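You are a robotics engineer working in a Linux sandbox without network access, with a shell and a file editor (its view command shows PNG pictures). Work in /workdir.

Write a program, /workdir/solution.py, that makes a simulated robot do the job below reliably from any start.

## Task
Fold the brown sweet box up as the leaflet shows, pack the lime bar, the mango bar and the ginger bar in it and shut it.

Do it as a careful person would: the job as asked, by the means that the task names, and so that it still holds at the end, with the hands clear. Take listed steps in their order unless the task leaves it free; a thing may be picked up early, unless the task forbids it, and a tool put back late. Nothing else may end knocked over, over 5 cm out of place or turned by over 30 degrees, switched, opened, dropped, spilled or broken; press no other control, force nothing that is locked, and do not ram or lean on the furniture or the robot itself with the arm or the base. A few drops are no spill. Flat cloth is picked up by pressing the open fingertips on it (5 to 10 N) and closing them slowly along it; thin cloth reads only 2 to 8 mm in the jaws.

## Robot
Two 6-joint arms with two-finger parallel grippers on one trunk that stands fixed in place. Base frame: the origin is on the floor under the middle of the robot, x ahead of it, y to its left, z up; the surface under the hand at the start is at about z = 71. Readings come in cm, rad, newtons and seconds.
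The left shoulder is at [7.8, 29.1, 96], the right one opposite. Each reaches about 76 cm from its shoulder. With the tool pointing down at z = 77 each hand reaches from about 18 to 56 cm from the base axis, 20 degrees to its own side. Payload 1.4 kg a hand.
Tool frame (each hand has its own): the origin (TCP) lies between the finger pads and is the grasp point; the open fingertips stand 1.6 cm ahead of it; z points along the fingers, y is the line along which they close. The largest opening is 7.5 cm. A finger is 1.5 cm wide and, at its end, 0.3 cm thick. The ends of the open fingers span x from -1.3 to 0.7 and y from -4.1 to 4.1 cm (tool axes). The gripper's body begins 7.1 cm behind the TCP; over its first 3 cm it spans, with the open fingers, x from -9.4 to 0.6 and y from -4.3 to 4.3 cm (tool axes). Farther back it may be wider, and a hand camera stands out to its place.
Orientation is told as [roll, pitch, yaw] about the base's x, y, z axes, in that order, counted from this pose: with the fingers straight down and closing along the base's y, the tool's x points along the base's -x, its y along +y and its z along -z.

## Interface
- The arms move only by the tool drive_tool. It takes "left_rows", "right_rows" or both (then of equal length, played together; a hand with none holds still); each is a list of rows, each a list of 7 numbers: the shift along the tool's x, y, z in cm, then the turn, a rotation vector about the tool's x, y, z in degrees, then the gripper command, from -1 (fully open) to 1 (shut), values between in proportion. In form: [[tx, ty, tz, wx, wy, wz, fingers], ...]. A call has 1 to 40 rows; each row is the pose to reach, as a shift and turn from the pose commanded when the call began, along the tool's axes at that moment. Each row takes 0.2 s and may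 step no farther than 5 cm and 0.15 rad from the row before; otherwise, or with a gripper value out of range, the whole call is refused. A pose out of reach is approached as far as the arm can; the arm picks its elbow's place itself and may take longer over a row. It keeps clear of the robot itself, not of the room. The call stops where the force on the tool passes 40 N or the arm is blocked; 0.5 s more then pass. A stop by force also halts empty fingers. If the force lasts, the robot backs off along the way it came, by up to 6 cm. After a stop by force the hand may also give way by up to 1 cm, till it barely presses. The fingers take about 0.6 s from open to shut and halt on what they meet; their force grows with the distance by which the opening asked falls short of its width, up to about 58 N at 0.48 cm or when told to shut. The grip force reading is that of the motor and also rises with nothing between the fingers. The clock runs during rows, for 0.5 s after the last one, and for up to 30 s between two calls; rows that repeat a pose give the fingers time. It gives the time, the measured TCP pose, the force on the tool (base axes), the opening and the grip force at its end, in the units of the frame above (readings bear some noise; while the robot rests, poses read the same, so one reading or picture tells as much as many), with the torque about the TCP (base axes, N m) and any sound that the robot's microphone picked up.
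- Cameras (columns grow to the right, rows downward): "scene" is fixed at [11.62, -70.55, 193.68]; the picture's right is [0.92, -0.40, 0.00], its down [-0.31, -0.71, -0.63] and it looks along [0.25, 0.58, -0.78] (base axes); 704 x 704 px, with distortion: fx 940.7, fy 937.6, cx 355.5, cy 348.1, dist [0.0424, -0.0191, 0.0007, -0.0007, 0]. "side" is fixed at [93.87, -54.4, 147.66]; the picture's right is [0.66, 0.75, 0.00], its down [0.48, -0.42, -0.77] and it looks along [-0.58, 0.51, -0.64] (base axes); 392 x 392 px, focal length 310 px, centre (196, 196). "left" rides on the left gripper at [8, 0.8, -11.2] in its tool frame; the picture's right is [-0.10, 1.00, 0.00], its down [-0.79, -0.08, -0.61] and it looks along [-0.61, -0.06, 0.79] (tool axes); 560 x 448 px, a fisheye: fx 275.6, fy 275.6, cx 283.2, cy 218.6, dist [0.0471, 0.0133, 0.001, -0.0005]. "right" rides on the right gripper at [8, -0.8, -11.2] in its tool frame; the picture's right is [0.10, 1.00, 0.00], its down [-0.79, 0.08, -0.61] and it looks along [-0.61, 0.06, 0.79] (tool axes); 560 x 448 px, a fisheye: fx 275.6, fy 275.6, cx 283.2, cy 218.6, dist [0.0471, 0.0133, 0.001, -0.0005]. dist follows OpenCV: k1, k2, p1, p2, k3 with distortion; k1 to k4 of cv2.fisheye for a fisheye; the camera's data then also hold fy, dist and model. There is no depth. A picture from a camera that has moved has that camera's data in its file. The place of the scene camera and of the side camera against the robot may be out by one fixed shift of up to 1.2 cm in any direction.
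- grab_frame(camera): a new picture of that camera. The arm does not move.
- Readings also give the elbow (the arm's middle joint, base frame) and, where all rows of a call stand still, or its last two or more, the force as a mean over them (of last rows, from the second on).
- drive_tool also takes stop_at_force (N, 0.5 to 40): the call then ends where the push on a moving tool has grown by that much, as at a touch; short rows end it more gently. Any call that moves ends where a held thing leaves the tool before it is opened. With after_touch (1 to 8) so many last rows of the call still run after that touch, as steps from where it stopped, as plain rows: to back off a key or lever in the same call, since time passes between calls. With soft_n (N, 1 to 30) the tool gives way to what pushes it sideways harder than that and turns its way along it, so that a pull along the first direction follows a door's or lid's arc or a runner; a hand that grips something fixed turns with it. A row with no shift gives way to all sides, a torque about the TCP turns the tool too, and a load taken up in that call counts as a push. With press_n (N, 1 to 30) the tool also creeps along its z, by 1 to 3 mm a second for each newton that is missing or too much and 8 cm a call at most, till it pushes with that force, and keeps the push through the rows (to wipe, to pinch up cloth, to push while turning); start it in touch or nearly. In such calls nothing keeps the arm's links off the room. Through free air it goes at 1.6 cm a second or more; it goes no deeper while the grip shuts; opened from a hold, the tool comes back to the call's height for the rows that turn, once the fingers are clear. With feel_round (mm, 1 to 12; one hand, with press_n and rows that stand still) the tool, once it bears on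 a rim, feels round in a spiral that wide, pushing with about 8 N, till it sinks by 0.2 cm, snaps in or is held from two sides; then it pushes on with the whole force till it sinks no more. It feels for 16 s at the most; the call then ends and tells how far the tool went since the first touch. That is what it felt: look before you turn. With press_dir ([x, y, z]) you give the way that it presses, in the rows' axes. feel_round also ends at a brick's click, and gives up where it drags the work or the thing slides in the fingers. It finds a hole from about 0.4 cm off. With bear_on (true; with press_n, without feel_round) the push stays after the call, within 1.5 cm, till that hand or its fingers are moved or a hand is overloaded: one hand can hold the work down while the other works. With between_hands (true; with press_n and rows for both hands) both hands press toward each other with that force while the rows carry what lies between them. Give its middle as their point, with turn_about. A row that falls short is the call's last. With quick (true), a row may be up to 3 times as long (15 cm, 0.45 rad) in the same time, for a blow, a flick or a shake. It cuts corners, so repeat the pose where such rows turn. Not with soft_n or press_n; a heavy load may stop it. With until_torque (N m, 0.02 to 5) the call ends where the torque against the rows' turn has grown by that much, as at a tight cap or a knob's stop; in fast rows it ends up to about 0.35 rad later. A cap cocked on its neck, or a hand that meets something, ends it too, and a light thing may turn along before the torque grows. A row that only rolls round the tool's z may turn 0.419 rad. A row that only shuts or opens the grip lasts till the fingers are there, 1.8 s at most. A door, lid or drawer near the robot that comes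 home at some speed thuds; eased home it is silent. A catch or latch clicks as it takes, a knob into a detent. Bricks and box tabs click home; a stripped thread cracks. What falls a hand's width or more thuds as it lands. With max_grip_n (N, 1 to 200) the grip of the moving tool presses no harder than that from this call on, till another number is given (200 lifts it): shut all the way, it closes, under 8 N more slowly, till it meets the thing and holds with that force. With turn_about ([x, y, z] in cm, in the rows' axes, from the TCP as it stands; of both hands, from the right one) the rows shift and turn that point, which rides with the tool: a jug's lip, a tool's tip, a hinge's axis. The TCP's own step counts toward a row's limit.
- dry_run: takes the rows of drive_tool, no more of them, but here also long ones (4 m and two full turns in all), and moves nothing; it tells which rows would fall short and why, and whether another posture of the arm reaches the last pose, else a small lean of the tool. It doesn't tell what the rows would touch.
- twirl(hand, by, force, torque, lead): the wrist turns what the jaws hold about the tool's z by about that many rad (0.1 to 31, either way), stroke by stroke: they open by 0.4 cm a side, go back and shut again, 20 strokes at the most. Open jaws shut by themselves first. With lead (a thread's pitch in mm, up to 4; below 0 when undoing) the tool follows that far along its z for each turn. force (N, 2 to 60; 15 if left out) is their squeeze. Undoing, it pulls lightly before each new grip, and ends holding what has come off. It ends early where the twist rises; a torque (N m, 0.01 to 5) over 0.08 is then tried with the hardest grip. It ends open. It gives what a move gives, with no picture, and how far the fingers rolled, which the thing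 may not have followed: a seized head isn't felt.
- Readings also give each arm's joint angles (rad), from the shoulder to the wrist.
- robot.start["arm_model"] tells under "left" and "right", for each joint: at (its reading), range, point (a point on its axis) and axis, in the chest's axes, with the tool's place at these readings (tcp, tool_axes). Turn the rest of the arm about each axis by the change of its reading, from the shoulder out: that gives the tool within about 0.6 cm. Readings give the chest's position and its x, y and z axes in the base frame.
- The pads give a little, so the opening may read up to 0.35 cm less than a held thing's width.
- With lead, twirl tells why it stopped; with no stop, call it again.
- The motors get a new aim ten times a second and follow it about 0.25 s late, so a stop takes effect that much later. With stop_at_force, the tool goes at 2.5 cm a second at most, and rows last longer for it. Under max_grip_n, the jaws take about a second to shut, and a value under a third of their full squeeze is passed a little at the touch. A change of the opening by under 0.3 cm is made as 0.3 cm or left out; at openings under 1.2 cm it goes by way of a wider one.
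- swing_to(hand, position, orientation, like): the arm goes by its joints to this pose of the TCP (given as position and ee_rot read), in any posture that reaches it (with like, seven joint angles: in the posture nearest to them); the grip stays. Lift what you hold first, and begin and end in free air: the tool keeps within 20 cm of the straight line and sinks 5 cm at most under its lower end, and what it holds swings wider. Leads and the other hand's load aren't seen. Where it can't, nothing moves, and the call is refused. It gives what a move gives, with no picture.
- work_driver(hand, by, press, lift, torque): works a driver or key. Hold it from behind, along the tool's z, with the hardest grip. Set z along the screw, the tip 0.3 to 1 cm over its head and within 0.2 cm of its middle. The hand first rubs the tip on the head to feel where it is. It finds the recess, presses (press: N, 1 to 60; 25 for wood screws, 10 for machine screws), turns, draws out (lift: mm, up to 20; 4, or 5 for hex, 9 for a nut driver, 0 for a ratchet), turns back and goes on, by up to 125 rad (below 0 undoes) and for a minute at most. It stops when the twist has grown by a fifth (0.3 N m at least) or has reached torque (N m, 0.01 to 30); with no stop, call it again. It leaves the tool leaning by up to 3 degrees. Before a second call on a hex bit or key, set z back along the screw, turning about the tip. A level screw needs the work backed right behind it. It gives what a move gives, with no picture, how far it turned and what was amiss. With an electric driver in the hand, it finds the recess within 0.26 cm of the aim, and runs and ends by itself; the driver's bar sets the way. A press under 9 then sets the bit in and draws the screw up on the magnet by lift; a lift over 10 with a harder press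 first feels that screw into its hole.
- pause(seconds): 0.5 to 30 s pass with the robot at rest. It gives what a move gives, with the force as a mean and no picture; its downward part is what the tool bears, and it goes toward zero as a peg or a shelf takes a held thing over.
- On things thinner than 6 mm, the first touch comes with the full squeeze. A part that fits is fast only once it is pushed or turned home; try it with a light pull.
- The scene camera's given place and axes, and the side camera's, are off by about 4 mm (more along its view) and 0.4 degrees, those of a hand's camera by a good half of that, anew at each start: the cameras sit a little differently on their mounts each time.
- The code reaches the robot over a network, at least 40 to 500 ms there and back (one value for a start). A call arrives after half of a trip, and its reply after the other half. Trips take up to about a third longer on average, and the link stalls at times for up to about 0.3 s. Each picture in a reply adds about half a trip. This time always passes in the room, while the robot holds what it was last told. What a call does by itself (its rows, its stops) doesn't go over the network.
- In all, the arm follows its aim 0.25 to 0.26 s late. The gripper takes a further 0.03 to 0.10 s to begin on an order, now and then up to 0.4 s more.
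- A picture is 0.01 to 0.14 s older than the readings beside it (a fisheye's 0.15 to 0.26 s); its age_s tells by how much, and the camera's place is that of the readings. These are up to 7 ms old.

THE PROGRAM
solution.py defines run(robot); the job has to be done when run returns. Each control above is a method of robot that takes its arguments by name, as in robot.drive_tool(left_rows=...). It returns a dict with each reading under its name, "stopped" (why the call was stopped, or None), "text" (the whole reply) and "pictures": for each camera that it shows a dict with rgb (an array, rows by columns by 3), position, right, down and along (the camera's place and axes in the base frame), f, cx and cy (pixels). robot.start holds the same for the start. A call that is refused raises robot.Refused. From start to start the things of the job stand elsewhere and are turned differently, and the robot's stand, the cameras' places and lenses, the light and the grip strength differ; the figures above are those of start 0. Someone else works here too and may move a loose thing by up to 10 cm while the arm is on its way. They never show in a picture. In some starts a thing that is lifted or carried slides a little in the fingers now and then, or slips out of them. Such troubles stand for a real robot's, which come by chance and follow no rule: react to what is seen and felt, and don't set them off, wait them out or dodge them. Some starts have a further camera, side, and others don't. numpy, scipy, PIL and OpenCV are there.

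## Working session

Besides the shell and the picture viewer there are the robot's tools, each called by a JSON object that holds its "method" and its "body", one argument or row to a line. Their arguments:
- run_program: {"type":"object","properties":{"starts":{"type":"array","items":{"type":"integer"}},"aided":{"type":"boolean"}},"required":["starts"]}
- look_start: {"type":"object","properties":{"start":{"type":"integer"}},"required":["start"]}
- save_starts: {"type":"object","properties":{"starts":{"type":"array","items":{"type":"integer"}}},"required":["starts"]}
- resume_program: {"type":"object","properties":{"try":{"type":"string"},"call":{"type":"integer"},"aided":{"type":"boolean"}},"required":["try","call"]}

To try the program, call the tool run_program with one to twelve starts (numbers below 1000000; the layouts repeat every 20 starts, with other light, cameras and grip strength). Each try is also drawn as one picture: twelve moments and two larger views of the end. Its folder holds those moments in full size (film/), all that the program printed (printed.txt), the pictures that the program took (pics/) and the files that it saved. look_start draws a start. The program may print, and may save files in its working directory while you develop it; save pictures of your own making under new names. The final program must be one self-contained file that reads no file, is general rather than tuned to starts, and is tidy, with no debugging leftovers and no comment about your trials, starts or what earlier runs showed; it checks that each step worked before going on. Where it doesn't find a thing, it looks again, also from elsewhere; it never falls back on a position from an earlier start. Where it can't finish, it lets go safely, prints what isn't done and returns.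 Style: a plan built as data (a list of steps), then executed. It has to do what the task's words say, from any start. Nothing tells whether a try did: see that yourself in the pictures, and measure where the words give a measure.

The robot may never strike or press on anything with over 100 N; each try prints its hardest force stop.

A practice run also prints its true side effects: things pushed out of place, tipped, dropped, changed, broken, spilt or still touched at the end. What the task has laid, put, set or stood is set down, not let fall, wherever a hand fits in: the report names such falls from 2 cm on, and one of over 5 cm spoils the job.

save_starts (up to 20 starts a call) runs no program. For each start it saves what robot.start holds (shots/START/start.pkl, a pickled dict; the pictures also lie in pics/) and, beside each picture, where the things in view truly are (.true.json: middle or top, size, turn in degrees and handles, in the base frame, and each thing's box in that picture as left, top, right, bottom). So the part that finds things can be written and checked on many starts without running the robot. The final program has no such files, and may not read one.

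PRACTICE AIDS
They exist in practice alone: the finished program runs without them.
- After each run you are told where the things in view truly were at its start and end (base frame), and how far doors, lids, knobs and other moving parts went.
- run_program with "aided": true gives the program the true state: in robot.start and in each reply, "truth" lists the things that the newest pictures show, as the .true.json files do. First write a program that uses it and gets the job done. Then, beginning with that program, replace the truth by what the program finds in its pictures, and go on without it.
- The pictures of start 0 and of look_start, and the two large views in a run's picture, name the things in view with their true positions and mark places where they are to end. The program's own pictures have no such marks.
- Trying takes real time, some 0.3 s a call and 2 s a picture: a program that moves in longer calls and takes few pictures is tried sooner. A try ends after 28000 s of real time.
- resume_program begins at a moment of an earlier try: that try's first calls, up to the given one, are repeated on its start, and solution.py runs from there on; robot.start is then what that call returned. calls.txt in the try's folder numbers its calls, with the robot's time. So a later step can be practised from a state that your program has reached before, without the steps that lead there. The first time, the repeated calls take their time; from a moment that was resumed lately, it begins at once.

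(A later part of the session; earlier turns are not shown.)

```bash
cd /workdir && cat src/a_geo.py src/b_arm.py src/c_box.py
```

```text
"""Folds a mailer box from its flat blank, packs three bars and shuts it.

Lengths are in cm, forces in N, and angles in degrees unless they are joint angles.
"""
import re
from collections import namedtuple
from contextlib import suppress

import cv2
import numpy as np
from scipy.optimize import least_squares
from scipy.spatial.transform import Rotation

HANDS = ('left', 'right')
OTHER = {'left': 'right', 'right': 'left'}
EX, EY, EZ = np.eye(3)
DOWN = np.diag([-1.0, 1.0, -1.0])


class Failed(Exception):
    """A step cannot be finished."""


# ---------------------------------------------------------------- geometry

def unit(v):
    v = np.asarray(v, float)
    return v / (np.linalg.norm(v, axis=-1, keepdims=True) + 1e-12)


def cross(a, b):
    a, b = np.asarray(a, float), np.asarray(b, float)
    return a[..., [1, 2, 0]] * b[..., [2, 0, 1]] - a[..., [2, 0, 1]] * b[..., [1, 2, 0]]


def exp_rot(v):
    angle = np.sqrt(v[0] ** 2 + v[1] ** 2 + v[2] ** 2) + 1e-12
    x, y, z = v[0] / angle, v[1] / angle, v[2] / angle
    k = np.array([[0, -z, y], [z, 0, -x], [-y, x, 0]])
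    return np.eye(3) + np.sin(angle) * k + (1 - np.cos(angle)) * k @ k


def log_rot(R):
    return Rotation.from_matrix(R).as_rotvec()


def turn(axis, degrees):
    return exp_rot(np.asarray(axis, float) * np.radians(degrees))


def sin(degrees):
    return np.sin(np.radians(degrees))


def cos(degrees):
    return np.cos(np.radians(degrees))


def heading(v):
    return np.degrees(np.arctan2(v[1], v[0]))


def wrap(degrees):
    return (degrees + 180) % 360 - 180


def frame(z, y):
    """Tool axes with the fingers along z, closing along y."""
    z = unit(z)
    y = unit(np.asarray(y, float) - z * (np.asarray(y, float) @ z))
    return np.column_stack([cross(y, z), y, z])


def leaning(azimuth, tilt, roll):
    """Tool axes with the fingers tilted from straight down toward an azimuth, then rolled."""
    return turn(EZ, azimuth) @ turn(EY, -tilt) @ DOWN @ turn(EZ, roll)


# ---------------------------------------------------------------- the arms

TIP = 1.6
OPEN = 7.5
JOINTS = [0, 1, 3, 4, 5, 6]
WRIST_STOP = 1.44
MOST_BEND = 9.8, 0.31
STIFFNESS = np.array([80, 80, 80, 10, 10, 10.0])
FRICTION = np.radians([0.08, 0.42, 0.3, 0.2, 0.11, 0.11])
SAG = np.radians([0, 0, 0.2, -0.05, 0, 0])
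HAND_POINTS = np.array([(x, y, z) for x, z in ((0, 0), (-9.4, -8.7), (1, -8.7)) for y in (-4.3, 4.3)] + [(9.5, 0, -12.5)])
HAND_BALLS = np.array([(-0.5, 0, -1.5, 1.5), (-2.5, 0, -5.5, 3.2), (-1.5, 0, -10.5, 4.5), (-7, 0, -10.5, 4.5),
                       (4, 0, -12.5, 2), (8, 0, -12.7, 2.2), (-4.45, 0, -14.5, 3.8), (-4.45, 0, -18.2, 3.8)])
LINK_MASSES = np.array([1.47, 0.98, 0.47, 0.4, 0.7])


class Way:
    """A pose of the fingertips, with the opening and the force that they shall exert at a point."""

    def __init__(self, tip, R, gap, force=(0, 0, 0), at=None, straight=True):
        self.tip, self.R, self.gap = np.asarray(tip, float), R, gap
        self.force, self.straight = np.asarray(force, float), straight
        self.at = self.tip if at is None else np.asarray(at, float)

    def moved(self, shift=(0, 0, 0), gap=None, force=None):
        return Way(self.tip + shift, self.R, self.gap if gap is None else gap,
                   self.force if force is None else force, self.at + shift)

    def clearance(self, points):
        """How far points stay from the fingers and the gripper's body."""
        x, y, z = ((points - self.tip) @ self.R).T
        finger = np.max([z, x - 0.6, 0.7 * (z - x - 0.8), np.abs(y) - self.gap / 2 - 0.3 + 0.23 * z,
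                         self.gap / 2 - np.abs(y)], 0)
        body = np.max([z + 8.7, x - 1, -x - 9.4, np.abs(y) - 5], 0)
        return np.minimum(finger, body).min(initial=10)

    def wrench(self):
        return np.r_[self.force, cross(self.at - self.tip, self.force)]


class Arm:
    """Kinematics of one arm. Its errors: 6 joint offsets, 6 of the camera's mount, 4 joints' flex, 3 of its foot."""

    SPREAD = np.r_[0.015, 0.02, 0.02, 0.04, 0.04, 0.04, [0.2] * 3, [0.003] * 3, 0.0007, 0.0007, 0.003, 0.003, 1, 1, 0.5]

    def __init__(self, start, name):
        model, chest = start['arm_model'][name], np.array(start['chest axes']).T
        self.name = name
        self.zero, self.range = np.array(model['at'])[JOINTS], np.array(model['range'])[JOINTS]
        self.points = np.array(model['point'])[JOINTS] @ chest.T + start['chest position']
        self.axes = unit(np.array(model['axis'])[JOINTS] @ chest.T)
        tcp, self.R0 = self.pose_in(start)
        self.tip0 = tcp + TIP * self.R0[:, 2]
        camera = start['pictures'][name]
        u, _, v = np.linalg.svd(np.column_stack([camera['right'], camera['down'], camera['along']]))
        self.mount = self.R0.T @ u @ v, self.R0.T @ (camera['position'] - self.tip0)
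        self.errors = np.r_[np.zeros(12), 0.001, 0.001, 0.008, 0.008, np.zeros(3)]
        self.load = np.zeros(6)
        self.read(start)
        self.command, self.aim, self.gap = self.q.copy(), self.q.copy(), OPEN
        self.drag, self.adrift, self.carried = np.zeros(6), False, None

    def pose_in(self, reply):
        R = Rotation.from_euler('xyz', reply[self.name + '_ee_rot']).as_matrix() @ DOWN
        return np.array(reply[self.name + '_position'], float), R

    def read(self, reply):
        if self.name + '_position' in reply:
            tcp, R = self.pose_in(reply)
            self.q = self.solve(tcp + TIP * R[:, 2], R, np.array(reply[self.name + '_joint angles'])[JOINTS], 1)[0]
            self.opening, self.grip = reply[self.name + '_finger_gap'], reply[self.name + '_gripper_force']

    def anchor(self):
        """After a stop the robot takes the measured pose for its command."""
        self.command, self.aim, self.load, self.adrift = self.q.copy(), self.q.copy(), np.zeros(6), True

    def chain(self, q):
        """The fingertips' place, the tool's axes, and a point and the axis of each joint."""
        R, t, points, axes = np.eye(3), np.zeros(3), [], []
        for point, axis, angle in zip(self.points, self.axes, q - self.zero):
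            points.append(R @ point + t)
            axes.append(R @ axis)
            Q = exp_rot(axis * angle)
            R, t = R @ Q, t + R @ (point - Q @ point)
        return R @ self.tip0 + t, R @ self.R0, np.array(points), np.array(axes)

    def jacobian(self, q):
        tip, _, points, axes = self.chain(q)
        return np.vstack([cross(axes, tip - points).T, axes.T])

    def solve(self, tip, R, q, slack=0.0):
        """Joint angles for a pose, near the given ones, and by how much they miss it."""
        for _ in range(40):
            here, axes_here, points, axes = self.chain(q)
            miss = np.r_[tip - here, 20 * log_rot(R @ axes_here.T)]
            if np.abs(miss).max() < 0.003:
                break
            J = np.vstack([cross(axes, here - points).T, 20 * axes.T])
            step = np.linalg.solve(J.T @ J + 0.3 * np.eye(6), J.T @ miss)
            step *= min(1, 0.4 / (np.abs(step).max() + 1e-9))
            q = np.clip(q + step, self.range[:, 0] - slack, self.range[:, 1] + slack)
        return q, np.linalg.norm(miss)

    def weight(self, q):
        """The torques of the links' weight."""
        tip, R, points, axes = self.chain(q)
        middles = np.vstack([(points[1:5] + points[2:]) / 2, points[5] + 0.27 * (tip - points[5]) - 1.5 * R[:, 0]])
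        moments = cross(middles[None] - points[:, None], -0.0981 * EZ) * LINK_MASSES[:, None]
        carried = np.arange(1, 6)[None] >= np.arange(6)[:, None]
        return ((moments * carried[..., None]).sum(1) * axes).sum(1)

    def offset(self, q, load, errors=None):
        """What the joints truly stand beyond their readings."""
        errors = self.errors if errors is None else errors
        return errors[:6] + np.r_[0, errors[12:16], 0] * (self.weight(q) - load)

    def pose(self, errors=None):
        """Where the fingertips truly are, and the tool's true axes."""
        errors = self.errors if errors is None else errors
        tip, R = self.chain(self.q + self.offset(self.q, self.load, errors))[:2]
        return tip + errors[16:], R

    def aimed(self):
        """The true joint angles that the arm was last sent to, and their pose."""
        true = self.aim + self.offset(self.aim, self.load)
        tip, R = self.chain(true)[:2]
        return true, tip + self.errors[16:], R

    def camera(self, errors):
        tip, R = self.pose(errors)
        return R @ exp_rot(errors[9:12]) @ self.mount[0], tip + R @ (self.mount[1] + errors[6:9])

    def parts(self):
        """Points round each finger, the gripper's body, its load, the wrist and the forearm, as they truly stand."""
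        tip, R = self.pose()
        half = self.opening / 2
        parts = [[(x, sign * y, -h) for h in np.linspace(0, 8.7, 4) for x in (0.6, -0.8 - h) for y in (half, half + 0.3 + 0.23 * h)]
                 for sign in (-1, 1)]
        parts.append([(x, y, z) for x in (-9.4, -4, 0.8) for y in np.linspace(-5, 5, 5) for z in (-8.7, -12, -15, -19)])
        parts += [self.carried] if self.carried is not None else []
        corners = unit([(x, y, z) for x in (-1, 0, 1) for y in (-1, 0, 1) for z in (-1, 0, 1)])
        wrist = [ball[:3] + ball[3] * corners for ball in self.balls(self.q + self.offset(self.q, self.load))[7:]]
        return [np.array(part) @ R.T + tip for part in parts] + wrist

    def plan(self, way, seed):
        """For a way: the true joint angles, the readings to expect, the torques to exert, and the miss."""
        true, miss = self.solve(way.tip - self.errors[16:], way.R, seed, 0.15)
        J = self.jacobian(true)
        load = 0.01 * J.T @ way.wrench()
        bent = J @ (load / STIFFNESS)
        load /= max(1, np.linalg.norm(bent[:3]) / MOST_BEND[0], np.linalg.norm(bent[3:]) / MOST_BEND[1])
        return true, true - self.offset(true, load), load, miss

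    def within_reach(self, way):
        """A way, drawn toward the shoulder or made more upright as far as the joints need it."""
        for _ in range(12):
            true, aim, _, miss = self.plan(way, self.seed(way.tip))
            if true[2] < 0.45:
                way = way.moved(1.5 * unit((self.points[0] - way.tip) * (1, 1, 0)))
            elif miss > 0.1 or true[3] > WRIST_STOP or np.minimum(aim - self.range[:, 0], self.range[:, 1] - aim)[:5].min() < 0.02:
                way = Way(way.tip, exp_rot(0.12 * cross(way.R[:, 2], -EZ)) @ way.R, way.gap)
            else:
                break
        return way

    def balls(self, *postures):
        """The middles and radii of balls that fill the hand, the wrist and the forearm."""
        rows = []
        for q in postures:
            tip, R, points, _ = self.chain(q)
            hand = HAND_BALLS[:, :3] @ R.T + tip
            forearm = points[3] + np.linspace(0, 1, 6)[:, None] * (points[2] - points[3])
            middles = np.vstack([hand, points[4] + 0.5 * (points[4] - hand[-1]), forearm])
            rows.append(np.column_stack([middles + self.errors[16:], np.r_[HAND_BALLS[:, 3], [4] * 7]]))
        return np.vstack(rows)

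    def room(self, ways=None):
        """The balls that the arm and its command take up, now or along some ways."""
        if ways is None:
            return self.balls(self.aimed()[0], self.command)
        plans = [self.plan(way, self.seed(way.tip)) for way in ways]
        return self.balls(*(q for true, aim, load, _ in plans for q in (true, aim + load / STIFFNESS)))

    def margin(self, ways, other):
        """How far the joints stay from their stops, and the arm from the other's balls; below 0 where they do not."""
        least = np.inf
        q = self.seed(ways[0].tip)
        for way in ways:
            q, aim, load, miss = self.plan(way, q)
            command = aim + load / STIFFNESS
            room = np.minimum(np.minimum(aim, command) - self.range[:, 0], self.range[:, 1] - np.maximum(aim, command))
            balls = self.balls(q, command)
            apart = np.linalg.norm(balls[:, None, :3] - other[:, :3], axis=2) - balls[:, None, 3] - other[:, 3]
            least = min(least, room.min() - miss, WRIST_STOP - q[3], (min(aim[2], command[2]) - 0.35) / 2,
                        (balls[:10, 0] - balls[:10, 3]).min() / 40 - 0.35, (apart.min() - 1.0) / 25)
            if least < -0.1:
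                break
        return least

    def seed(self, tip):
        """Joint angles with the tool straight down and the arm heading for a point."""
        swing = np.radians(heading(tip - self.points[0])) * self.axes[0, 2]
        return np.array([swing, 0.5, 1.45, 1.2, np.pi / 2, 0])


# ---------------------------------------------------------------- the blank
# Box frame: the origin is the middle of the base, in the middle of the card; y runs toward the lid.

HALF_CARD = 0.15


def mirrored(points):
    return [(-x, y) for x, y in points[::-1]]


def symmetric(half):
    return half + mirrored(half)


def make_panels():
    """Name: (parent, point on the crease, way out from the crease, outline), all as they lie flat."""
    panels = {'base': (None, (0, 0), (1, 0), symmetric([(8.15, -7.15), (8.15, 7.15)]))}
    for side, sign in (('left', -1), ('right', 1)):
        def outline(points):
            return points if sign > 0 else mirrored(points)
        panels[side + ' side'] = ('base', (sign * 8.15, 0), (sign, 0),
                                  outline([(8.15, -6.85), (12.88, -6.85), (12.88, 6.85), (8.15, 6.85)]))
        panels[side + ' front ear'] = (side + ' side', (sign * 10.55, -6.85), (0, -1), outline(
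            [(8.42, -6.85), (8.42, -13.0), (11.8, -13.0), (12.7, -11.0), (12.7, -6.85)]))
        panels[side + ' back ear'] = (side + ' side', (sign * 10.55, 6.85), (0, 1), outline(
            [(12.7, 6.85), (12.7, 10.3), (11.8, 12.2), (8.42, 12.2), (8.42, 6.85)]))
    panels['front wall'] = ('base', (0, -7.15), (0, -1), symmetric([(8.25, -11.85), (8.25, -7.15)]))
    panels['wall top'] = ('front wall', (0, -11.85), (0, -1), symmetric([(7.9, -12.55), (7.9, -11.85)]))
    panels['inner wall'] = ('wall top', (0, -12.55), (0, -1), symmetric(
        [(2.7, -17.2), (2.9, -17.55), (6.0, -17.55), (6.2, -17.2), (7.6, -17.2), (7.87, -12.55)]))
    panels['back wall'] = ('base', (0, 7.15), (0, 1), symmetric([(8.15, 7.15), (8.15, 11.85)]))
    panels['lid'] = ('back wall', (0, 11.85), (0, 1), symmetric([(7.72, 11.85), (7.72, 25.17)]))
    panels['lid flap'] = ('lid', (0, 25.17), (0, 1), symmetric([(7.2, 25.17), (6.1, 29.1)]))
    wing = [(7.7, 12.5), (8.7, 12.75), (9.7, 13.6), (10.7, 14.9), (11.65, 16.7), (11.65, 23.0), (7.7, 24.5)]
    panels['left lid wing'] = ('lid', (-7.7, 18.55), (-1, 0), mirrored(wing))
    panels['right lid wing'] = ('lid', (7.7, 18.55), (1, 0), wing)
    return panels


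class Blank:
    """The panels of the box, their creases and points along their edges."""

    GRID = 0.05
    SLOTS = [[(2.55, -6.85), (2.55, -6.4), (6.3, -6.4), (6.3, -6.85)]]

    def __init__(self):
        panels = make_panels()
        self.names = list(panels)
        self.index = {name: i for i, name in enumerate(self.names)}
        self.parent = np.array([self.index.get(p[0], -1) for p in panels.values()])
        self.pivot = np.array([(*p[1], 0) for p in panels.values()], float)
        self.out = np.array([(*p[2], 0) for p in panels.values()], float)
        self.axis = cross(self.out, EZ)
        self.outline = [np.array([(*v, 0) for v in p[3]], float) for p in panels.values()]
        self.below = np.eye(len(panels), dtype=bool)
        for i in range(1, len(panels)):
            self.below[:, i] |= self.below[:, self.parent[i]]
        self.map = np.full((1000, 600), -1, np.int8)
        for i, outline in enumerate(self.outline):
            mask = np.zeros(self.map.shape, np.uint8)
            cv2.fillPoly(mask, [np.round(self.cell(outline)).astype(np.int32)], 1)
            self.map[mask > 0] = i
        self.sample_edges()

    def cell(self, flat):
        return (flat[..., :2] + (15, 19)) / self.GRID

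    def panel_at(self, flat):
        c = np.clip(np.round(self.cell(flat)), 0, (599, 999)).astype(int)
        return self.map[c[..., 1], c[..., 0]]

    def sample_edges(self):
        rows = []
        loops = list(enumerate(self.outline))
        loops += [(0, np.array([(*v, 0) for v in s])) for s in self.SLOTS + [mirrored(s) for s in self.SLOTS]]
        edge = 0
        for i, loop in loops:
            for a, b in zip(loop, np.roll(loop, -1, 0)):
                length = np.linalg.norm(b - a)
                edge += 1
                if length < 0.9:
                    continue
                count = max(1, int((length - 0.4) / 0.5))
                normal = cross(unit(b - a), EZ)
                for s in 0.2 + (np.arange(count) + 0.5) / count * (length - 0.4):
                    p = a + s * (b - a) / length
                    beyond = self.panel_at(p + 0.12 * normal)
                    crease = i > 0 and beyond == self.parent[i]
                    if crease or beyond in (-1, i) or self.parent[beyond] != i:
                        rows.append((*p, *normal, i, edge, crease))
        rows = np.array(rows, float)
        self.points, self.normals = rows[:, :3], rows[:, 3:6]
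        self.owner, self.edge, self.crease = rows[:, 6].astype(int), rows[:, 7].astype(int), rows[:, 8] > 0

    def fold(self, R0, t0, angles):
        """Rotation and shift of each panel, from where it lies in the flat blank."""
        R, t = [R0], [t0]
        for i in range(1, len(self.names)):
            Q, j = turn(self.axis[i], angles[i]), self.parent[i]
            R.append(R[j] @ Q)
            t.append(t[j] + R[j] @ (self.pivot[i] - Q @ self.pivot[i]))
        return np.array(R), np.array(t)

    def depth(self, R, t, points, skip):
        """How far ahead of each point the ray from the origin to it first meets a panel, and which."""
        eyes = -np.einsum('kji,kj->ki', R, t)[:, None]
        local = (points[None] - t[:, None]) @ R
        across = eyes[..., 2] - local[..., 2]
        s = (eyes[..., 2] / np.where(np.abs(across) < 1e-6, 1e-6, across)).clip(-1, 9)
        number = np.arange(len(R))[:, None]
        hit = (self.panel_at(eyes + s[..., None] * (local - eyes)) == number) & (s > 0) & (number != skip)
        ahead = np.where(hit, (1 - s) * np.linalg.norm(points, axis=1), -np.inf)
        return ahead.max(0), ahead.argmax(0)


BLANK = Blank()

# The flaps that are raised from the table: length, length of the crease, and half span and middle of the edge's grip.
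FLAPS = {
    'left side': (4.73, 13.7, 2.5, 0),
    'right side': (4.73, 13.7, 2.5, 0),
    'inner wall': (4.65, 15.7, 1.2, 0),
    'left lid wing': (3.95, 12, 1.6, 0.8),
    'right lid wing': (3.95, 12, 1.6, -0.8),
    'lid flap': (3.93, 14.4, 2.5, 0),
}
```

```bash
cd /workdir && cat src/e_world.py src/f_rig.py
```

```text
# ---------------------------------------------------------------- what is known of the box and the arms

class World:
    """A Kalman filter over the box's place (x, y, z, yaw), its creases and the errors of both arms."""

    CREASES = slice(4, 18)
    ERRORS = {'left': slice(18, 37), 'right': slice(37, 56)}

    def __init__(self, arms):
        self.arms = arms
        self.x = np.r_[46, 14, 72.5, 0, np.zeros(14), arms['left'].errors, arms['right'].errors]
        self.P = np.diag(np.r_[10, 10, 1, 0.5, [0.004] * 14, Arm.SPREAD, Arm.SPREAD] ** 2)
        self.placed, self.locked = False, np.zeros(14, bool)

    @property
    def origin(self):
        return self.x[:3]

    @property
    def yaw(self):
        return np.degrees(self.x[3])

    @property
    def axes(self):
        return turn(EZ, self.yaw)

    def at(self, x, y, z):
        return self.origin + self.axes @ (x, y, z)

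    def local(self, point):
        return (point - self.origin) @ self.axes

    def angle(self, panel):
        return np.degrees(self.x[3 + BLANK.index[panel]])

    def doubt(self, panel):
        k = 3 + BLANK.index[panel]
        return np.degrees(np.sqrt(self.P[k, k]))

    def beyond(self, panel, angle):
        """Whether a crease is known to stand at an angle at least."""
        return self.angle(panel) >= angle and self.doubt(panel) < 6

    def panels(self, changed=()):
        angles = np.r_[0, np.degrees(self.x[self.CREASES])]
        for panel, angle in dict(changed).items():
            angles[BLANK.index[panel]] = angle
        return BLANK.fold(self.axes, self.origin, angles)

    def spot(self, panel, out, along=0.0, changed=()):
        """A point in a panel, counted from the middle of its crease, with the way out there and the inner normal."""
        i = BLANK.index[panel]
        R, t = (part[i] for part in self.panels(changed))
        return R @ (BLANK.pivot[i] + out * BLANK.out[i] + along * BLANK.axis[i]) + t, R @ BLANK.out[i], R[:, 2]

    def rims(self, without=()):
        """Points on the edges of the panels that stand up from the table."""
        R, t = self.panels()
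        points = np.einsum('nij,nj->ni', R[BLANK.owner], BLANK.points) + t[BLANK.owner]
        return points[(points[:, 2] > self.origin[2] + 1) & ~np.isin(BLANK.owner, [BLANK.index[name] for name in without])]

    def top(self):
        """The height of the box's highest corner."""
        return max((outline @ R.T + t)[:, 2].max() for outline, R, t in zip(BLANK.outline, *self.panels()))

    def reset(self, k, value, spread):
        self.x[k] = value
        self.P[k, :] = self.P[:, k] = 0
        self.P[k, k] = spread ** 2

    def expect(self, panel, angle, spread):
        self.reset(3 + BLANK.index[panel], np.radians(angle), np.radians(spread))

    def lock(self, panel, angle):
        self.expect(panel, angle, 0.7)
        self.locked[BLANK.index[panel] - 1] = True

    def stir(self, shift=0.3, yaw=1.5, creases=1.0):
        """Allows for what a touch may have done to the box."""
        folded = (np.abs(self.x[self.CREASES]) > 0.1) & ~self.locked
        spread = np.r_[shift, shift, 0.01, np.radians(yaw), np.radians(np.where(folded, creases, 0.1))]
        self.P[:18, :18] += np.diag(spread ** 2)

    def seen_from(self, hand, x):
        """The box's axes, origin and creases in the axes of a hand's camera."""
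        R, t = self.arms[hand].camera(x[self.ERRORS[hand]])
        return R.T @ exp_rot(EZ * x[3]), R.T @ (x[:3] - t), np.r_[0, np.degrees(x[self.CREASES])]

    @staticmethod
    def between(a, b):
        return np.r_[(b[1] - a[1]) @ a[0], log_rot(a[0].T @ b[0]), np.radians(b[2] - a[2])[1:]]

    def linear(self, hand, x):
        """What a camera should see, how that depends on the state, and what no state explains."""
        seen, H = self.seen_from(hand, x), np.zeros((20, len(x)))
        H[6:, self.CREASES] = np.eye(14)
        for k in np.r_[0:4, self.ERRORS[hand]]:
            H[:, k] = self.between(seen, self.seen_from(hand, x + 1e-5 * (np.arange(len(x)) == k))) / 1e-5
        tips = (np.array([0, 0, 14.0]) - seen[1]) @ seen[0]
        lever = np.eye(20)
        lever[:3, 3:6] = cross(tips, np.eye(3)).T
        noise = lever @ np.diag(np.r_[[0.06] * 3, [0.003] * 3, [0.008] * 14] ** 2) @ lever.T
        return seen, H, noise

    def fit(self, hand, view):
        """Finds the box in a view, near where it should be or else far round there."""
        seen, H, noise = self.linear(hand, self.x)
        best = Fit(view, *seen, H @ self.P @ H.T + 4 * noise).solve() if self.placed else None
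        if best is not None and best.share > 0.72:
            return best, False
        P = self.P.copy()
        P[:4, :] = P[:, :4] = 0
        P[:4, :4] = np.diag(np.array([0.8, 0.8, 1.0 if not self.placed else 0.15, 0.05]) ** 2)
        spread = H @ P @ H.T + 9 * noise
        guess = Fit(view, *seen, spread)
        fits = [Fit(view, *guess.state(np.r_[x, np.zeros(14)]), spread).solve() for x in guess.places()]
        found = max(fits, key=lambda fit: fit.merit)
        if best is None:
            return found, True
        apart = np.linalg.norm(self.between(best.state(), found.state())[:6] * (1, 1, 1, 10, 10, 10))
        return (found, True) if found.merit > best.merit + (4 if apart > 1 else 12) else (best, False)

    def view(self, hand, picture):
        R, t = self.arms[hand].camera(self.x[self.ERRORS[hand]])
        return View(picture, [(part - t) @ R for arm in self.arms.values() for part in arm.parts()])

    def update(self, hand, view):
        """Learns from a view. Tells whether the box was seen in it."""
        fit, moved = self.fit(hand, view)
        if fit.share < (0.62 if moved else 0.5) or fit.seen < (45 if moved else 25):
            return False
        if moved:
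            for k, spread in ((0, 10), (1, 10), (3, 0.5)):
                self.reset(k, self.x[k], spread)
        x, prior = self.x.copy(), np.linalg.inv(self.P)
        for _ in range(4 if moved else 2):
            seen, H, noise = self.linear(hand, x)
            information = np.linalg.solve(np.eye(20) + fit.information @ noise, fit.information)
            P = np.linalg.inv(prior + H.T @ information @ H)
            x = x + P @ (H.T @ information @ self.between(seen, fit.state()) + prior @ (self.x - x))
        self.x, self.P, self.placed = x, (P + P.T) / 2, True
        for name, arm in self.arms.items():
            arm.errors = x[self.ERRORS[name]].copy()
        return True


# ---------------------------------------------------------------- moving and looking

class Rig:
    """Moves the hands in true coordinates and keeps the filter up to date."""

    def __init__(self, robot):
        self.robot = robot
        self.arms = {hand: Arm(robot.start, hand) for hand in HANDS}
        self.world = World(self.arms)
        self.clicks, self.holds, self.view, self.place, self.packed = 0, {}, None, None, []

    def take(self, reply):
        for arm in self.arms.values():
            arm.read(reply)
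        self.clicks += str(reply.get('heard', '')).count('click')
        return reply

    def wait(self, seconds):
        self.take(self.robot.pause(seconds=seconds))

    def picture(self, hand):
        return self.take(self.robot.grab_frame(camera=hand))['pictures'][hand]

    def here(self, hand):
        arm = self.arms[hand]
        return Way(*arm.aimed()[1:], arm.gap)

    def track(self, arm, ways, speed, spin):
        """The joint commands, openings, expected readings and loads, row by row."""
        true, tip, R = arm.aimed()
        last, rows = (arm.aim + arm.load / STIFFNESS, arm.gap, arm.aim, arm.load), []
        for way in ways:
            count = int(np.linalg.norm(way.tip - tip) / 3) + 1 if way.straight else 1
            spun, gap, load = log_rot(way.R @ R.T), last[1], last[3]
            for s in np.arange(1, count + 1) / count:
                part = Way(tip + s * (way.tip - tip), exp_rot(s * spun) @ R, 0, way.force)
                part.at = part.tip + way.at - way.tip
                true, aim, wanted, miss = arm.plan(part, true if way.straight else arm.seed(way.tip))
                if miss > 0.5:
                    raise Failed(f'the {arm.name} hand cannot reach {np.round(part.tip)}')
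                wanted = load + s * (wanted - load)
                goal = (aim + wanted / STIFFNESS, gap + s * (way.gap - gap), aim, wanted)
                rows += self.between(arm, last, goal, speed, spin)
                last = goal
            tip, R = way.tip, way.R
        aim = arm.aim
        for k, row in enumerate(rows):
            arm.drag, aim = np.clip(arm.drag + (row[2] - aim) / np.radians(0.3), -1, 1), row[2]
            rows[k] = (row[0] + arm.drag * FRICTION - SAG, *row[1:])
        return rows

    @staticmethod
    def between(arm, a, b, speed, spin):
        poses = [arm.chain(a[0] + s * (b[0] - a[0]))[:2] for s in np.linspace(0, 1, 7)]
        steps = [max(np.linalg.norm(p[0] - o[0]) / speed, np.linalg.norm(log_rot(p[1] @ o[1].T)) / spin)
                 for o, p in zip(poses, poses[1:])]
        count = int(6 * max(steps)) + 1
        return [tuple(u + (v - u) * s for u, v in zip(a, b)) for s in np.arange(1, count + 1) / count]

    def send(self, arm, rows, options):
        tip0, R0 = arm.chain(arm.command)[:2]
        sent = []
        for command, gap, _, _ in rows:
            tip, R = arm.chain(command)[:2]
            shift = (tip - TIP * R[:, 2] - tip0 + TIP * R0[:, 2]) @ R0
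            grip = np.clip(1 - 2 * gap / OPEN, -1, 1)
            sent.append([float(v) for v in (*shift, *np.degrees(log_rot(R0.T @ R)), grip)])
        reply = self.take(self.robot.drive_tool(**{arm.name + '_rows': sent}, **options))
        arm.command, arm.gap, arm.aim, arm.load = rows[-1]
        return reply

    def move(self, hand, ways, speed=3.0, spin=0.11, rest=1, hitches=3, **options):
        """Takes a hand along the ways, going on after so many stops at card leaving a pad. Tells whether it got through."""
        arm = self.arms[hand]
        rows = self.track(arm, ways, speed, spin)
        rows += rows[-1:] * rest
        while rows:
            reply = self.send(arm, rows[:40], options)
            if not reply['stopped'] and not any('out of reach' in key for key in reply):
                rows = rows[40:]
                continue
            self.recover(hand, reply)
            slip = re.search(r'row (\d+).*left the tool', reply['stopped'] or '')
            if not slip or hitches == 0:
                return False
            rows, hitches = rows[min(int(slip[1]), len(rows)) - 1:], hitches - 1
            rows[:1] = self.between(arm, (arm.command, arm.opening, arm.aim, arm.load), rows[0], 1.5, spin)
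        return True

    def recover(self, hand, reply):
        """A stop takes the push off both hands. Puts it back on one that holds the box down."""
        other = OTHER[hand]
        self.arms[hand].anchor()
        hold = self.holds.pop(other, None)
        if hold is None:
            self.arms[other].adrift = True
            return
        if np.linalg.norm(reply[other + '_wrist_force']) < 0.4 * np.linalg.norm(hold.force):
            self.arms[other].anchor()
            self.move(other, [hold.moved(force=(0, 0, 0)), hold], speed=1.0)
        self.holds[other] = hold

    def travel(self, hand, way, over=None):
        """Takes a hand to a pose over the top of the box, or else over a given height above the table."""
        arm, here = self.arms[hand], self.here(hand)
        clear = max(self.world.top(), self.world.origin[2] + 2.6) + 1.5 if over is None else self.world.origin[2] + over
        near = np.linalg.norm((way.tip - here.tip)[:2]) < 2 and np.linalg.norm(log_rot(way.R @ here.R.T)) < 0.2
        if near and not arm.adrift:
            self.move(hand, [way])
            return
        for height in clear + np.arange(0, 13, 3):
            up, above = (arm.within_reach(w.moved(EZ * max(0, height - w.tip[2]), force=(0, 0, 0))) for w in (here, way))
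            a, b = arm.plan(up, arm.aimed()[0])[0], arm.plan(above, arm.seed(above.tip))[0]
            poses = [arm.chain(a + s * (b - a))[:2] for s in np.linspace(0, 1, 12)]
            if min((HAND_POINTS @ R.T + tip)[:, 2].min() for tip, R in poses) + arm.errors[18] > clear - 1.2:
                break
        above.straight = False
        self.move(hand, [up, above, way], rest=1 + 2 * arm.adrift)
        for _ in range(3):
            if not arm.adrift and np.abs(arm.q - arm.aim).max() < 0.04:
                break
            arm.command, arm.aim, arm.adrift = arm.command + arm.q - arm.aim, arm.q.copy(), False
            self.move(hand, [way])

    def park(self, hand):
        """Takes a hand out of the other's way."""
        arm = self.arms[hand]
        azimuth = 25 * np.sign(arm.points[0, 1])
        tip = np.r_[arm.points[0, :2] + 24 * np.array([cos(azimuth), sin(azimuth)]), 96]
        if np.linalg.norm(arm.pose()[0] - tip) > 4:
            self.travel(hand, Way(tip, leaning(azimuth, 0, 0), OPEN))

    def choose(self, hand, options, what, coming=None):
        """The best of several (ways to check, bonus, result) that the arm can reach, clear of the other's ways."""
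        arm, now, balls = self.arms[hand], self.here(hand).R, self.arms[OTHER[hand]].room(coming)
        best = (-np.inf, None)
        for ways, bonus, result in sorted(options, key=lambda option: -option[1]):
            bonus -= 0.02 * np.linalg.norm(log_rot(ways[0].R @ now.T))
            if 0.15 + bonus > best[0]:
                room = arm.margin(ways, balls)
                if room > 0.02 and min(room, 0.15) + bonus > best[0]:
                    best = (min(room, 0.15) + bonus, result)
        if best[1] is None:
            raise Failed(f'the {hand} hand cannot reach {what}')
        return best[1]

    def insist(self, hand, way, direction, most):
        """Pushes harder along a direction till the fingertips have got to their place. Gives the way with that push."""
        arm = self.arms[hand]
        for _ in range(3):
            short = (way.tip - arm.pose()[0]) @ direction
            J = direction @ arm.jacobian(arm.q)[:3]
            push = np.clip(way.force @ direction + short / (0.01 * J @ (J / STIFFNESS)), 0, most)
            if short < 0.12 or push < way.force @ direction + 0.2:
                break
            way = way.moved(force=way.force + (push - way.force @ direction) * direction)
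            self.move(hand, [way], speed=0.5)
        return way

    def guide(self, hand, ways, most, more=(0, 0, 0), **options):
        """Takes a hand along the ways, adding the push that keeps the fingertips on them. Gives that push."""
        arm, more = self.arms[hand], np.array(more, float)
        for way in ways:
            for _ in range(4):
                arrived = self.move(hand, [way.moved(force=way.force + more)], **options)
                miss, J = way.tip - arm.pose()[0], arm.jacobian(arm.q)[:3]
                if arrived:
                    before, more = more, more + np.linalg.solve(0.01 * J @ (J / STIFFNESS).T, miss)
                    more /= max(1, np.linalg.norm(more) / most)
                    if np.linalg.norm(miss) < 0.25 or np.linalg.norm(more - before) < 0.2:
                        break
            print('      force', (way.force + more) @ self.world.axes, 'miss', miss @ self.world.axes, end=''); peek(self, hand)  # DEV
        return more

    def lift_off(self, hand, height=5.0):
        """Takes the push off a hand where it has got to, so that it drags nothing along, and draws it back."""
        here = Way(*self.arms[hand].pose(), self.arms[hand].gap)
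        self.holds.pop(hand, None)
        self.move(hand, [here.moved(0.3 * EZ)], speed=1.5, rest=0)
        self.move(hand, [self.arms[hand].within_reach(here.moved(0.3 * EZ - height * here.R[:, 2]))], speed=2.0)

    def look(self, hand):
        for _ in range(4):
            before = self.arms[hand].q
            self.wait(0.5)
            if np.abs(self.arms[hand].q - before).max() < 0.004:
                break
        self.view = self.world.view(hand, self.picture(hand))
        return self.world.update(hand, self.view)

    def measure(self, hand, panel, angle, spread):
        """Looks for a crease's angle near what is expected, and else at any angle."""
        for allowed in (spread, 40):
            self.world.expect(panel, angle, allowed)
            if self.look(hand) and self.world.doubt(panel) < 4:
                return
        self.world.expect(panel, angle, spread)

    def survey(self, hand):
        """Looks for the box from above, from one place after another."""
        arm = self.arms[hand]
        for x, y, height, roll in ((0, 3, 17, 0), (-4, -6, 20, 35), (-4, 10, 20, -35), (-8, 2, 24, 0)):
            middle = self.world.origin + (x, y, 0)
            azimuth = heading(middle - arm.points[0])
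            reach = min(np.linalg.norm((middle - arm.points[0])[:2]) - 6, 44)
            tip = np.r_[arm.points[0, :2] + reach * np.array([cos(azimuth), sin(azimuth)]), middle[2] + height]
            tip[2] = max(tip[2], self.world.top() + 3)
            views = [Way(tip, leaning(azimuth, tilt, roll), OPEN) for tilt in (0, 10, 20, 30)]
            self.travel(hand, self.choose(hand, [([way], -0.03 * k, way) for k, way in enumerate(views)], 'a view of the box'))
            if self.look(hand):
                return
        raise Failed('the box is not to be seen')

    def approach(self, hand, plan, done=lambda: False):
        """Goes to the first way of a plan and looks, till the plan stays the same. Gives it, or None if the job is done."""
        ways = plan()
        for _ in range(5):
            first = ways[0][0]
            self.travel(hand, first)
            if not self.look(hand):
                self.survey(hand)
                first = self.here(hand)
            if done():
                return None
            ways = plan()
            if np.linalg.norm(ways[0][0].tip - first.tip) < 2 and np.linalg.norm(log_rot(ways[0][0].R @ first.R.T)) < 0.15:
                return ways
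        raise Failed('the box does not stay where it is seen')

    def achieve(self, hand, plan, act, done, what, tries=4):
        """Repeats an action, planned anew from a fresh look each time, till a look shows that it has worked."""
        for _ in range(tries):
            ways = self.approach(hand, plan, done)
            if ways is None:
                return
            act(*ways)
            if self.look(hand) and done():
                return
        raise Failed(what)
```

```bash
cd /workdir && cat src/h_pliers.py src/j_slide.py src/k_ears.py
```

```text
# ---------------------------------------------------------------- folding a flap with one hand

CREASE_STIFFNESS = 0.066
PAD_STIFFNESS = 57


def springs_to(fold):
    """The angle at which a crease comes to rest after it was held at this one."""
    return max(0.0, 0.63 * fold - 7)


def fold_for(rest):
    return (rest + 7) / 0.63


class Pliers:
    """One fingertip pins the panel that lies on the table while the other finger folds its flap up and over.

    Points are (u, z) across the crease: u runs from the crease out along the flat flap.
    """

    STEEP = 38

    def __init__(self, world, panel, along, flip):
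        i = BLANK.index[panel]
        self.length, self.width, span, middle = FLAPS[panel]
        self.panel, self.out, self.start = panel, world.axes @ BLANK.out[i], max(0.0, world.angle(panel))
        self.origin = world.at(*(BLANK.pivot[i] + (middle + along * span) * BLANK.axis[i]))
        self.flip, self.low = flip, self.start < self.STEEP
        self.away = max(0, self.out @ unit((self.origin - world.arms['left'].points[0]) * (1, 1, 0)))
        self.edge, self.press = self.face(self.start, 1)[-1, 0], np.interp(self.start, (18, 30, 45), (25, 20, 18))
        self.pin = np.array([-0.4 if self.low else -min(OPEN - 0.7 - self.edge, self.length + 0.5), HALF_CARD])
        self.level = np.degrees(np.interp(self.start, (3, 10), (-0.26, -0.15)) / (self.edge - self.pin[0]))

    def vector(self, u, z):
        return u * self.out + z * EZ

    def face(self, angle, side):
        """Points on the flap's outer (1) or inner (-1) face."""
        radius = np.linspace(0, self.length, 60)[:, None]
        return radius * (cos(angle), sin(angle)) + side * HALF_CARD * np.array([sin(angle), -cos(angle)])

    def resists(self, angle):
        """The force with which the edge springs back."""
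        return CREASE_STIFFNESS * self.width * np.clip(angle - self.start, 0, 0.37 * angle + 7) / self.length

    def way(self, tilt, gap, press=0.0, inward=0.0, lift=0.0, slide=0.0, squeeze=0.0):
        closing = self.vector(cos(tilt), sin(tilt))
        inward -= self.away * np.clip(tilt / 20, 0, 1) * (inward + 0.15)
        pin = self.origin + self.vector(*(self.pin + (slide, lift + 0.15 * abs(sin(tilt)))))
        R = frame(self.vector(sin(tilt), -cos(tilt)), self.flip * closing)
        return Way(pin + (0.15 + gap / 2) * closing, R, max(0.0, gap - squeeze), -press * self.vector(inward, 1), pin)

    def follow(self, arm):
        """Takes the pin to be where it has got to. Gives the tool's tilt."""
        tip, R = arm.pose()
        closing = self.flip * R[:, 1]
        shift = tip - (0.15 + arm.opening / 2) * closing - self.origin
        self.pin[0] = shift @ self.out
        self.origin = self.origin + (shift - self.pin[0] * self.out) * (1, 1, 0)
        return np.degrees(np.arcsin(closing[2]))

    def down(self):
        gap = min(self.edge - self.pin[0] + (0.7 if self.low else 0.9), OPEN)
        over = self.length * sin(min(self.start + 10, 90)) + 1.5
        ways = [self.way(self.level, gap, lift=lift) for lift in (over, 0.8, -0.3)]
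        return ways + [self.way(self.level, gap, 12), self.way(self.level, gap, self.press, 0.1)]

    def roll(self, arm, tilt, gap):
        """The flap's edge sticks to the pad and rises as the tool rolls."""
        return self.way(tilt, arm.opening, min(self.press, np.interp(tilt, (15, 33), (25, 21))), 0.2).moved(gap=gap)

    def upright(self, arm):
        """The closing pad drives the flap upright."""
        gaps = np.linspace(min(self.edge - self.pin[0], arm.opening), 0.35, 8)
        return [self.way(self.level, gap, 20, 0.3, squeeze=0.4) for gap in gaps]

    def overfold(self, start, goal, most_tilt):
        """Drives a steep flap on and presses it down toward the pin."""
        ways = []
        for angle in np.linspace(start, goal, int(abs(goal - start) / 3) + 2):
            outer, inner = self.face(angle, 1) - self.pin, self.face(angle, -1) - self.pin
            tilt = min(max(self.level, 1.1 * (angle - max(self.start, 78))), heading(outer[34]), most_tilt)
            closing, up = (cos(tilt), sin(tilt)), (-sin(tilt), cos(tilt))
            if ways and (inner @ closing).min() < 0.25:
                break
            gap = (outer[34] @ closing if angle > 155 else (outer[outer @ up > -0.1] @ closing).max(initial=0)) - 0.15
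            ways.append(self.way(tilt, gap, np.interp(angle, (70, 110), (17, 21)), 0.25))
        return ways

    def release(self, arm):
        tilt = self.follow(arm)
        if self.low:
            return [self.way(tilt, min(self.length + 1.6, OPEN), 12)]
        return [self.way(tilt, arm.opening + 0.6, 18), self.way(tilt / 2, OPEN, 14), self.way(0, OPEN, 10)]

    def lookout(self):
        """A place from which the flap's edge is seen against the table."""
        return self.way(0, OPEN, lift=6.5, slide=-14 - self.pin[0])


def plan_pliers(rig, panel):
    """The pliers for the most effective stroke that the left arm can reach, and their greatest tilt."""
    world, options = rig.world, []
    rims = world.rims([name for name, below in zip(BLANK.names, BLANK.below[BLANK.index[panel]]) if below])
    for tilt in (40, 37, 34, 31, 28, 25, 22) if world.angle(panel) < Pliers.STEEP else (31, 27, 24, 20):
        for along in (0, -1, 1):
            for flip in (1, -1):
                pliers = Pliers(world, panel, along, flip)
                checks = [pliers.way(-2, 7, 23), pliers.way(tilt, 4.2, 21, 0.2) if pliers.low else pliers.way(tilt, 3, 19, 0.2)]
                if min(way.clearance(rims) for way in checks) > 0.3:
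                    options.append((checks, 0.012 * tilt - 0.025 * abs(along), (pliers, tilt)))
    return rig.choose('left', options, 'the ' + panel)


def set_down(rig, pliers):
    """Presses the pin on the card, touching down anew where it lands aside. Tells whether it bears."""
    arm, down, shift = rig.arms['left'], pliers.down(), 0
    rig.move('left', down[:2], max_grip_n=35)
    for _ in range(3 * pliers.low):
        shift += (down[1].tip - arm.pose()[0]) @ pliers.out
        rig.move('left', [way.moved(shift * pliers.out) for way in down[1:3]], speed=0.8)
        print('     touch', round(shift, 2), round((arm.pose()[0] - down[2].tip) @ pliers.out, 2))  # DEV
        if abs((arm.pose()[0] - down[2].tip) @ pliers.out) < 0.25:
            break
    return rig.move('left', [way.moved(shift * pliers.out) for way in down[2:]], speed=0.8)


def grip_edge(rig, pliers):
    """Closes on a low flap's edge, which slides the pin into the crease. Tells what the edge does, or None after a stop."""
    arm = rig.arms['left']
    pliers.level -= np.clip(pliers.follow(arm) - pliers.level, -1.5, 1.5)
    width, wanted = pliers.edge - 0.2, np.interp(pliers.start, (3, 13), (16, 22))
    for _ in range(4):
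        if arm.gap < width + 0.1 and not rig.move('left', [pliers.roll(arm, pliers.level, width + 0.15)], rest=0):
            return None
        if not rig.move('left', [pliers.roll(arm, pliers.level, width - wanted / PAD_STIFFNESS)]):
            return None
        pliers.follow(arm)
        tell(rig, 'left', pliers.panel, width)  # DEV
        if arm.grip > 0.72 * wanted:
            break
        if pliers.start > 18 and arm.grip < 6 and arm.opening < pliers.edge - 0.5:
            return 'yields'
        width = arm.gap + (arm.grip / PAD_STIFFNESS if arm.grip > 1 else -0.05)
    return 'resists'


def pry(rig, pliers, goal, most_tilt):
    """Raises a flap that is gripped by its edge while the grip lasts. Gives how far."""
    arm, risen = rig.arms['left'], 0
    most = min(goal - pliers.start, most_tilt - pliers.level)
    while risen < most and arm.grip * (0.4 + sin(pliers.start)) > pliers.resists(pliers.start + risen + 5):
        steps = np.linspace(risen, min(risen + 6, most), 5)[1:]
        if not rig.move('left', [pliers.roll(arm, pliers.level + step, arm.gap) for step in steps], rest=0):
            break
        risen = steps[-1]
    return pliers.start + risen


def press_over(rig, pliers, goal, most_tilt):
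    """Folds a steep flap over to the goal, minding where the pin has slid to. Gives how far."""
    reached = pliers.start
    for angle in (78, 105, goal - 20, goal - 7, goal):
        if angle > reached:
            if not rig.move('left', pliers.overfold(reached, angle, most_tilt), speed=0.6, spin=0.055, rest=2):
                break
            tell(rig, 'left', pliers.panel, angle)  # DEV
            pliers.follow(rig.arms['left'])
            reached = angle
    return reached


def stroke(rig, pliers, goal, most_tilt):
    """Folds a flap as far toward the goal as one stroke can, holds it and lets it go. Gives about how far that was."""
    arm = rig.arms['left']
    edge = set_down(rig, pliers) and (grip_edge(rig, pliers) if pliers.low else 'steep')
    if edge == 'steep':
        reached = press_over(rig, pliers, goal, most_tilt)
    elif edge == 'resists':
        reached = pry(rig, pliers, goal, most_tilt)
    elif edge == 'yields':
        rig.move('left', pliers.upright(arm), speed=0.6, rest=4)
        reached = np.degrees(np.arccos(min(arm.opening / pliers.length, 1)))
    else:
        reached = pliers.start
        rig.move('left', [Way(*arm.pose(), min(arm.opening + 1.5, OPEN))], rest=2)
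    tell(rig, 'left', pliers.panel, reached)  # DEV
    if edge:
        rig.wait(4)
        rig.move('left', pliers.release(arm), speed=0.45)
    rig.lift_off('left', pliers.length + 1.5)
    return reached


def fold_flap(rig, panel, least, goal):
    """Folds a flap toward the goal, stroke by stroke, till it stays at the least angle."""
    world, most = rig.world, min(goal + 12, 176)

    def done():
        return world.beyond(panel, least)

    for _ in range(12):
        place_box(rig)
        if not rig.approach('left', lambda: [plan_pliers(rig, panel)[0].down()], done):
            return
        pliers, most_tilt = plan_pliers(rig, panel)
        reached = stroke(rig, pliers, goal, most_tilt)
        world.stir(0.5, 2)
        world.expect(panel, 90, 6)
        rig.travel('left', pliers.lookout())
        rig.measure('left', panel, max(pliers.start, springs_to(reached)), 6 if pliers.low else 10)
        if done():
            return
        if reached >= goal:
            goal = min(goal + np.clip(fold_for(least + 3) - fold_for(world.angle(panel)), 0, 8), most)
    raise Failed(f'the {panel} does not stay folded')


# ---------------------------------------------------------------- sliding the box

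def drag_box(rig, x, y):
    """Presses the shut fingers on the base and drags the box to a place."""
    world, arm = rig.world, rig.arms['left']

    def plan():
        point = world.at(np.clip(44 - world.origin[0], -3, 1.5), 0, HALF_CARD)
        way = Way(point, leaning(heading(point - arm.points[0]), 0, 0), 0)
        return [[way.moved(8 * EZ), way.moved(EZ), way.moved(-0.3 * EZ), way.moved(force=-10 * EZ)]]

    for _ in range(5):
        ways, = rig.approach('left', plan)
        shift = np.r_[(x, y) - world.origin[:2], 0]
        if np.linalg.norm(shift) < 1.3:
            return
        rig.move('left', ways[1:2], max_grip_n=10)
        rig.move('left', ways[2:], speed=0.8)
        before, pull = arm.pose()[0], 2.0
        for _ in range(4):
            rig.move('left', [ways[-1].moved(shift, force=pull * unit(shift) - 10 * EZ)], speed=0.7)
            short = (before + shift - arm.pose()[0]) @ unit(shift)
            if short < 0.4:
                break
            pull += min(1.5 * short, 2)
        world.x[:2] += (arm.pose()[0] - before)[:2]
        rig.lift_off('left')
        world.stir(1.2, 3)
    raise Failed('the blank does not come along')


def slide_box(rig, x, y, yaw):
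    """Takes the box by its near side and slides it to where both hands reach it."""
    world = rig.world

    def plan():
        options = []
        point, out, normal = world.spot('left side', 1.8)
        for flip in (1, -1):
            grasp = Way(point, frame(-out, flip * normal), 0)
            carry = []
            for s in np.linspace(0, 1, 6):
                Q = turn(EZ, s * (yaw - world.yaw))
                middle = world.origin + s * np.array([x - world.origin[0], y - world.origin[1], 0])
                carry.append(Way(middle + Q @ (point - world.origin) + 0.25 * EZ, Q @ grasp.R, 0))
            options.append(([grasp, carry[-1]], 0, [grasp.moved(5 * out, 3.5), grasp.moved(gap=3.5), grasp] + carry))
        return [rig.choose('left', options, 'the near side')]

    for _ in range(4):
        ways, = rig.approach('left', plan)
        if np.hypot(x - world.origin[0], y - world.origin[1]) < 1.2 and abs(yaw - world.yaw) < 4:
            return
        rig.move('left', ways[:2], speed=1.5, max_grip_n=18)
        rig.move('left', ways[2:3], rest=7)
        rig.move('left', ways[3:] + [ways[-1].moved(-0.25 * EZ)], speed=1.0, spin=0.06)
        rig.move('left', [ways[-1].moved(-0.25 * EZ, 3.5)], rest=3)
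        rig.move('left', [ways[-1].moved(-5 * ways[-1].R[:, 2], 3.5)], speed=1.5)
        world.x[[0, 1, 3]] = x, y, np.radians(yaw)
        world.stir(1, 4)
    raise Failed('the box does not come along')


def place_box(rig):
    """Brings the box to the place where it is wanted, unless it is near enough."""
    world, (x, y, yaw, slack, twist) = rig.world, rig.place
    if world.origin[0] > x - 1.3 and np.linalg.norm((x, y) - world.origin[:2]) < slack and abs(yaw - world.yaw) < twist:
        return
    rig.park('right')
    if world.angle('left side') > 65:
        slide_box(rig, x, y, yaw)
    else:
        drag_box(rig, x, y)


# ---------------------------------------------------------------- pushing with one hand while the other holds

FINGERS = np.array([(x, y, -h) for h in np.arange(0, 8.1, 0.5) for x in (0.6, -0.8 - h) for y in (-0.3 - 0.23 * h, 0.3 + 0.23 * h)])


def hold_down(rig, hand, y, azimuth, tilt, roll, force):
    """Presses the shut fingers on the middle line of the base, tilted toward an azimuth of the box, and leaves them there."""
    world = rig.world

    def plan():
        point, rims, options = world.at(0, y, HALF_CARD), world.rims(), []
        for more_azimuth in (0, -8, 8, -16, 16, -24, 24):
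            for more_tilt in (0, -5, -10):
                R = leaning(world.yaw + azimuth + more_azimuth, tilt + more_tilt, roll)
                way = Way(point - min(FINGERS[:4] @ R.T, key=lambda corner: corner[2]), R, 0, at=point)
                ways = [way.moved(7 * EZ), way.moved(EZ), way.moved(-0.3 * EZ), way.moved(force=-force / 2 * EZ),
                        way.moved(force=-force * EZ)]
                if way.clearance(rims) > 0.6:
                    options.append((ways[::4], -0.002 * abs(more_azimuth) - 0.006 * abs(more_tilt), ways))
        return [rig.choose(hand, options, 'the base')]

    ways, = rig.approach(hand, plan)
    rig.move(hand, ways[:2], max_grip_n=10)
    if not rig.move(hand, ways[2:], speed=0.8):
        raise Failed(f'the {hand} hand cannot hold the box down')
    rig.holds[hand] = ways[-1]
    where(rig, hand, 'hold')  # DEV


def plan_ear(rig, hand, ear, goal):
    """Ways that bring the shut fingers down behind an ear, push it round and let it go."""
    world, start, side = rig.world, rig.world.angle(ear), ear.split()[0] + ' side'
    radius, top = (4.6 if 'front' in ear else 3.9), world.origin[2] + 4.6
    toward = heading(world.spot(ear, 0)[0] - rig.arms[hand].points[0])
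    rims = world.rims([ear])

    def pushing(R, angle, force=0.0):
        point, _, normal = world.spot(ear, radius, changed={ear: angle})
        tip = np.r_[point[:2], world.origin[2] + np.interp(angle, (0, 90, goal), (1.8, 3.3, 1.3))]
        fingers = tip + FINGERS @ R.T
        height = top + 6 * sin(max(angle, 0)) * cos(world.angle(side))
        reach = ((fingers[fingers[:, 2] < height] - point) @ normal).max() + HALF_CARD
        flat = unit(normal * (1, 1, 0))
        return Way(tip - reach * flat / (flat @ normal), R, 0, force * flat, point), reach

    options = []
    for tilt in (0, 12, 22, 32):
        for roll in range(-105, 106, 15):
            R = leaning(toward, tilt, roll)
            ways, reaches = zip(*(pushing(R, angle) for angle in np.linspace(start - 14, goal, 5)))
            if min(way.clearance(rims) for way in ways) > 0.3:
                options.append((ways, -0.03 * reaches[-1] - 0.03 * np.mean(reaches) - 0.002 * tilt, R))
    R = rig.choose(hand, options, 'the ' + ear)
    first = pushing(R, start - 14)[0]
    push = [pushing(R, angle, np.interp(angle, (start, goal), (0.2, 0.6)))[0] for angle in np.arange(goal, start - 10, -10)[::-1]]
    back = [pushing(R, angle)[0] for angle in np.linspace(goal - 10, springs_to(goal) - 22, 6)]
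    return [first.moved(6 * EZ), first], push, back + [back[-1].moved(6 * EZ)]


def fold_ear(rig, hand, ear):
    world, side, goals = rig.world, ear.split()[0] + ' side', [148]

    def act(down, push, back):
        rig.move(hand, down, speed=1.5, max_grip_n=10)
        rig.move(hand, push, speed=1.0)
        rig.insist(hand, push[-1], unit(push[-1].force), 3)
        peek(rig, hand)  # DEV
        rig.wait(4)
        rig.move(hand, back, speed=1.2)
        world.stir()
        world.expect(ear, springs_to(goals[-1]), 20)
        world.expect(side, world.angle(side) - 1, 4)
        goals.append(goals[-1] + 4)

    rig.achieve(hand, lambda: plan_ear(rig, hand, ear, goals[-1]), act, lambda: world.beyond(ear, 79), f'the {ear} does not stay folded')
```

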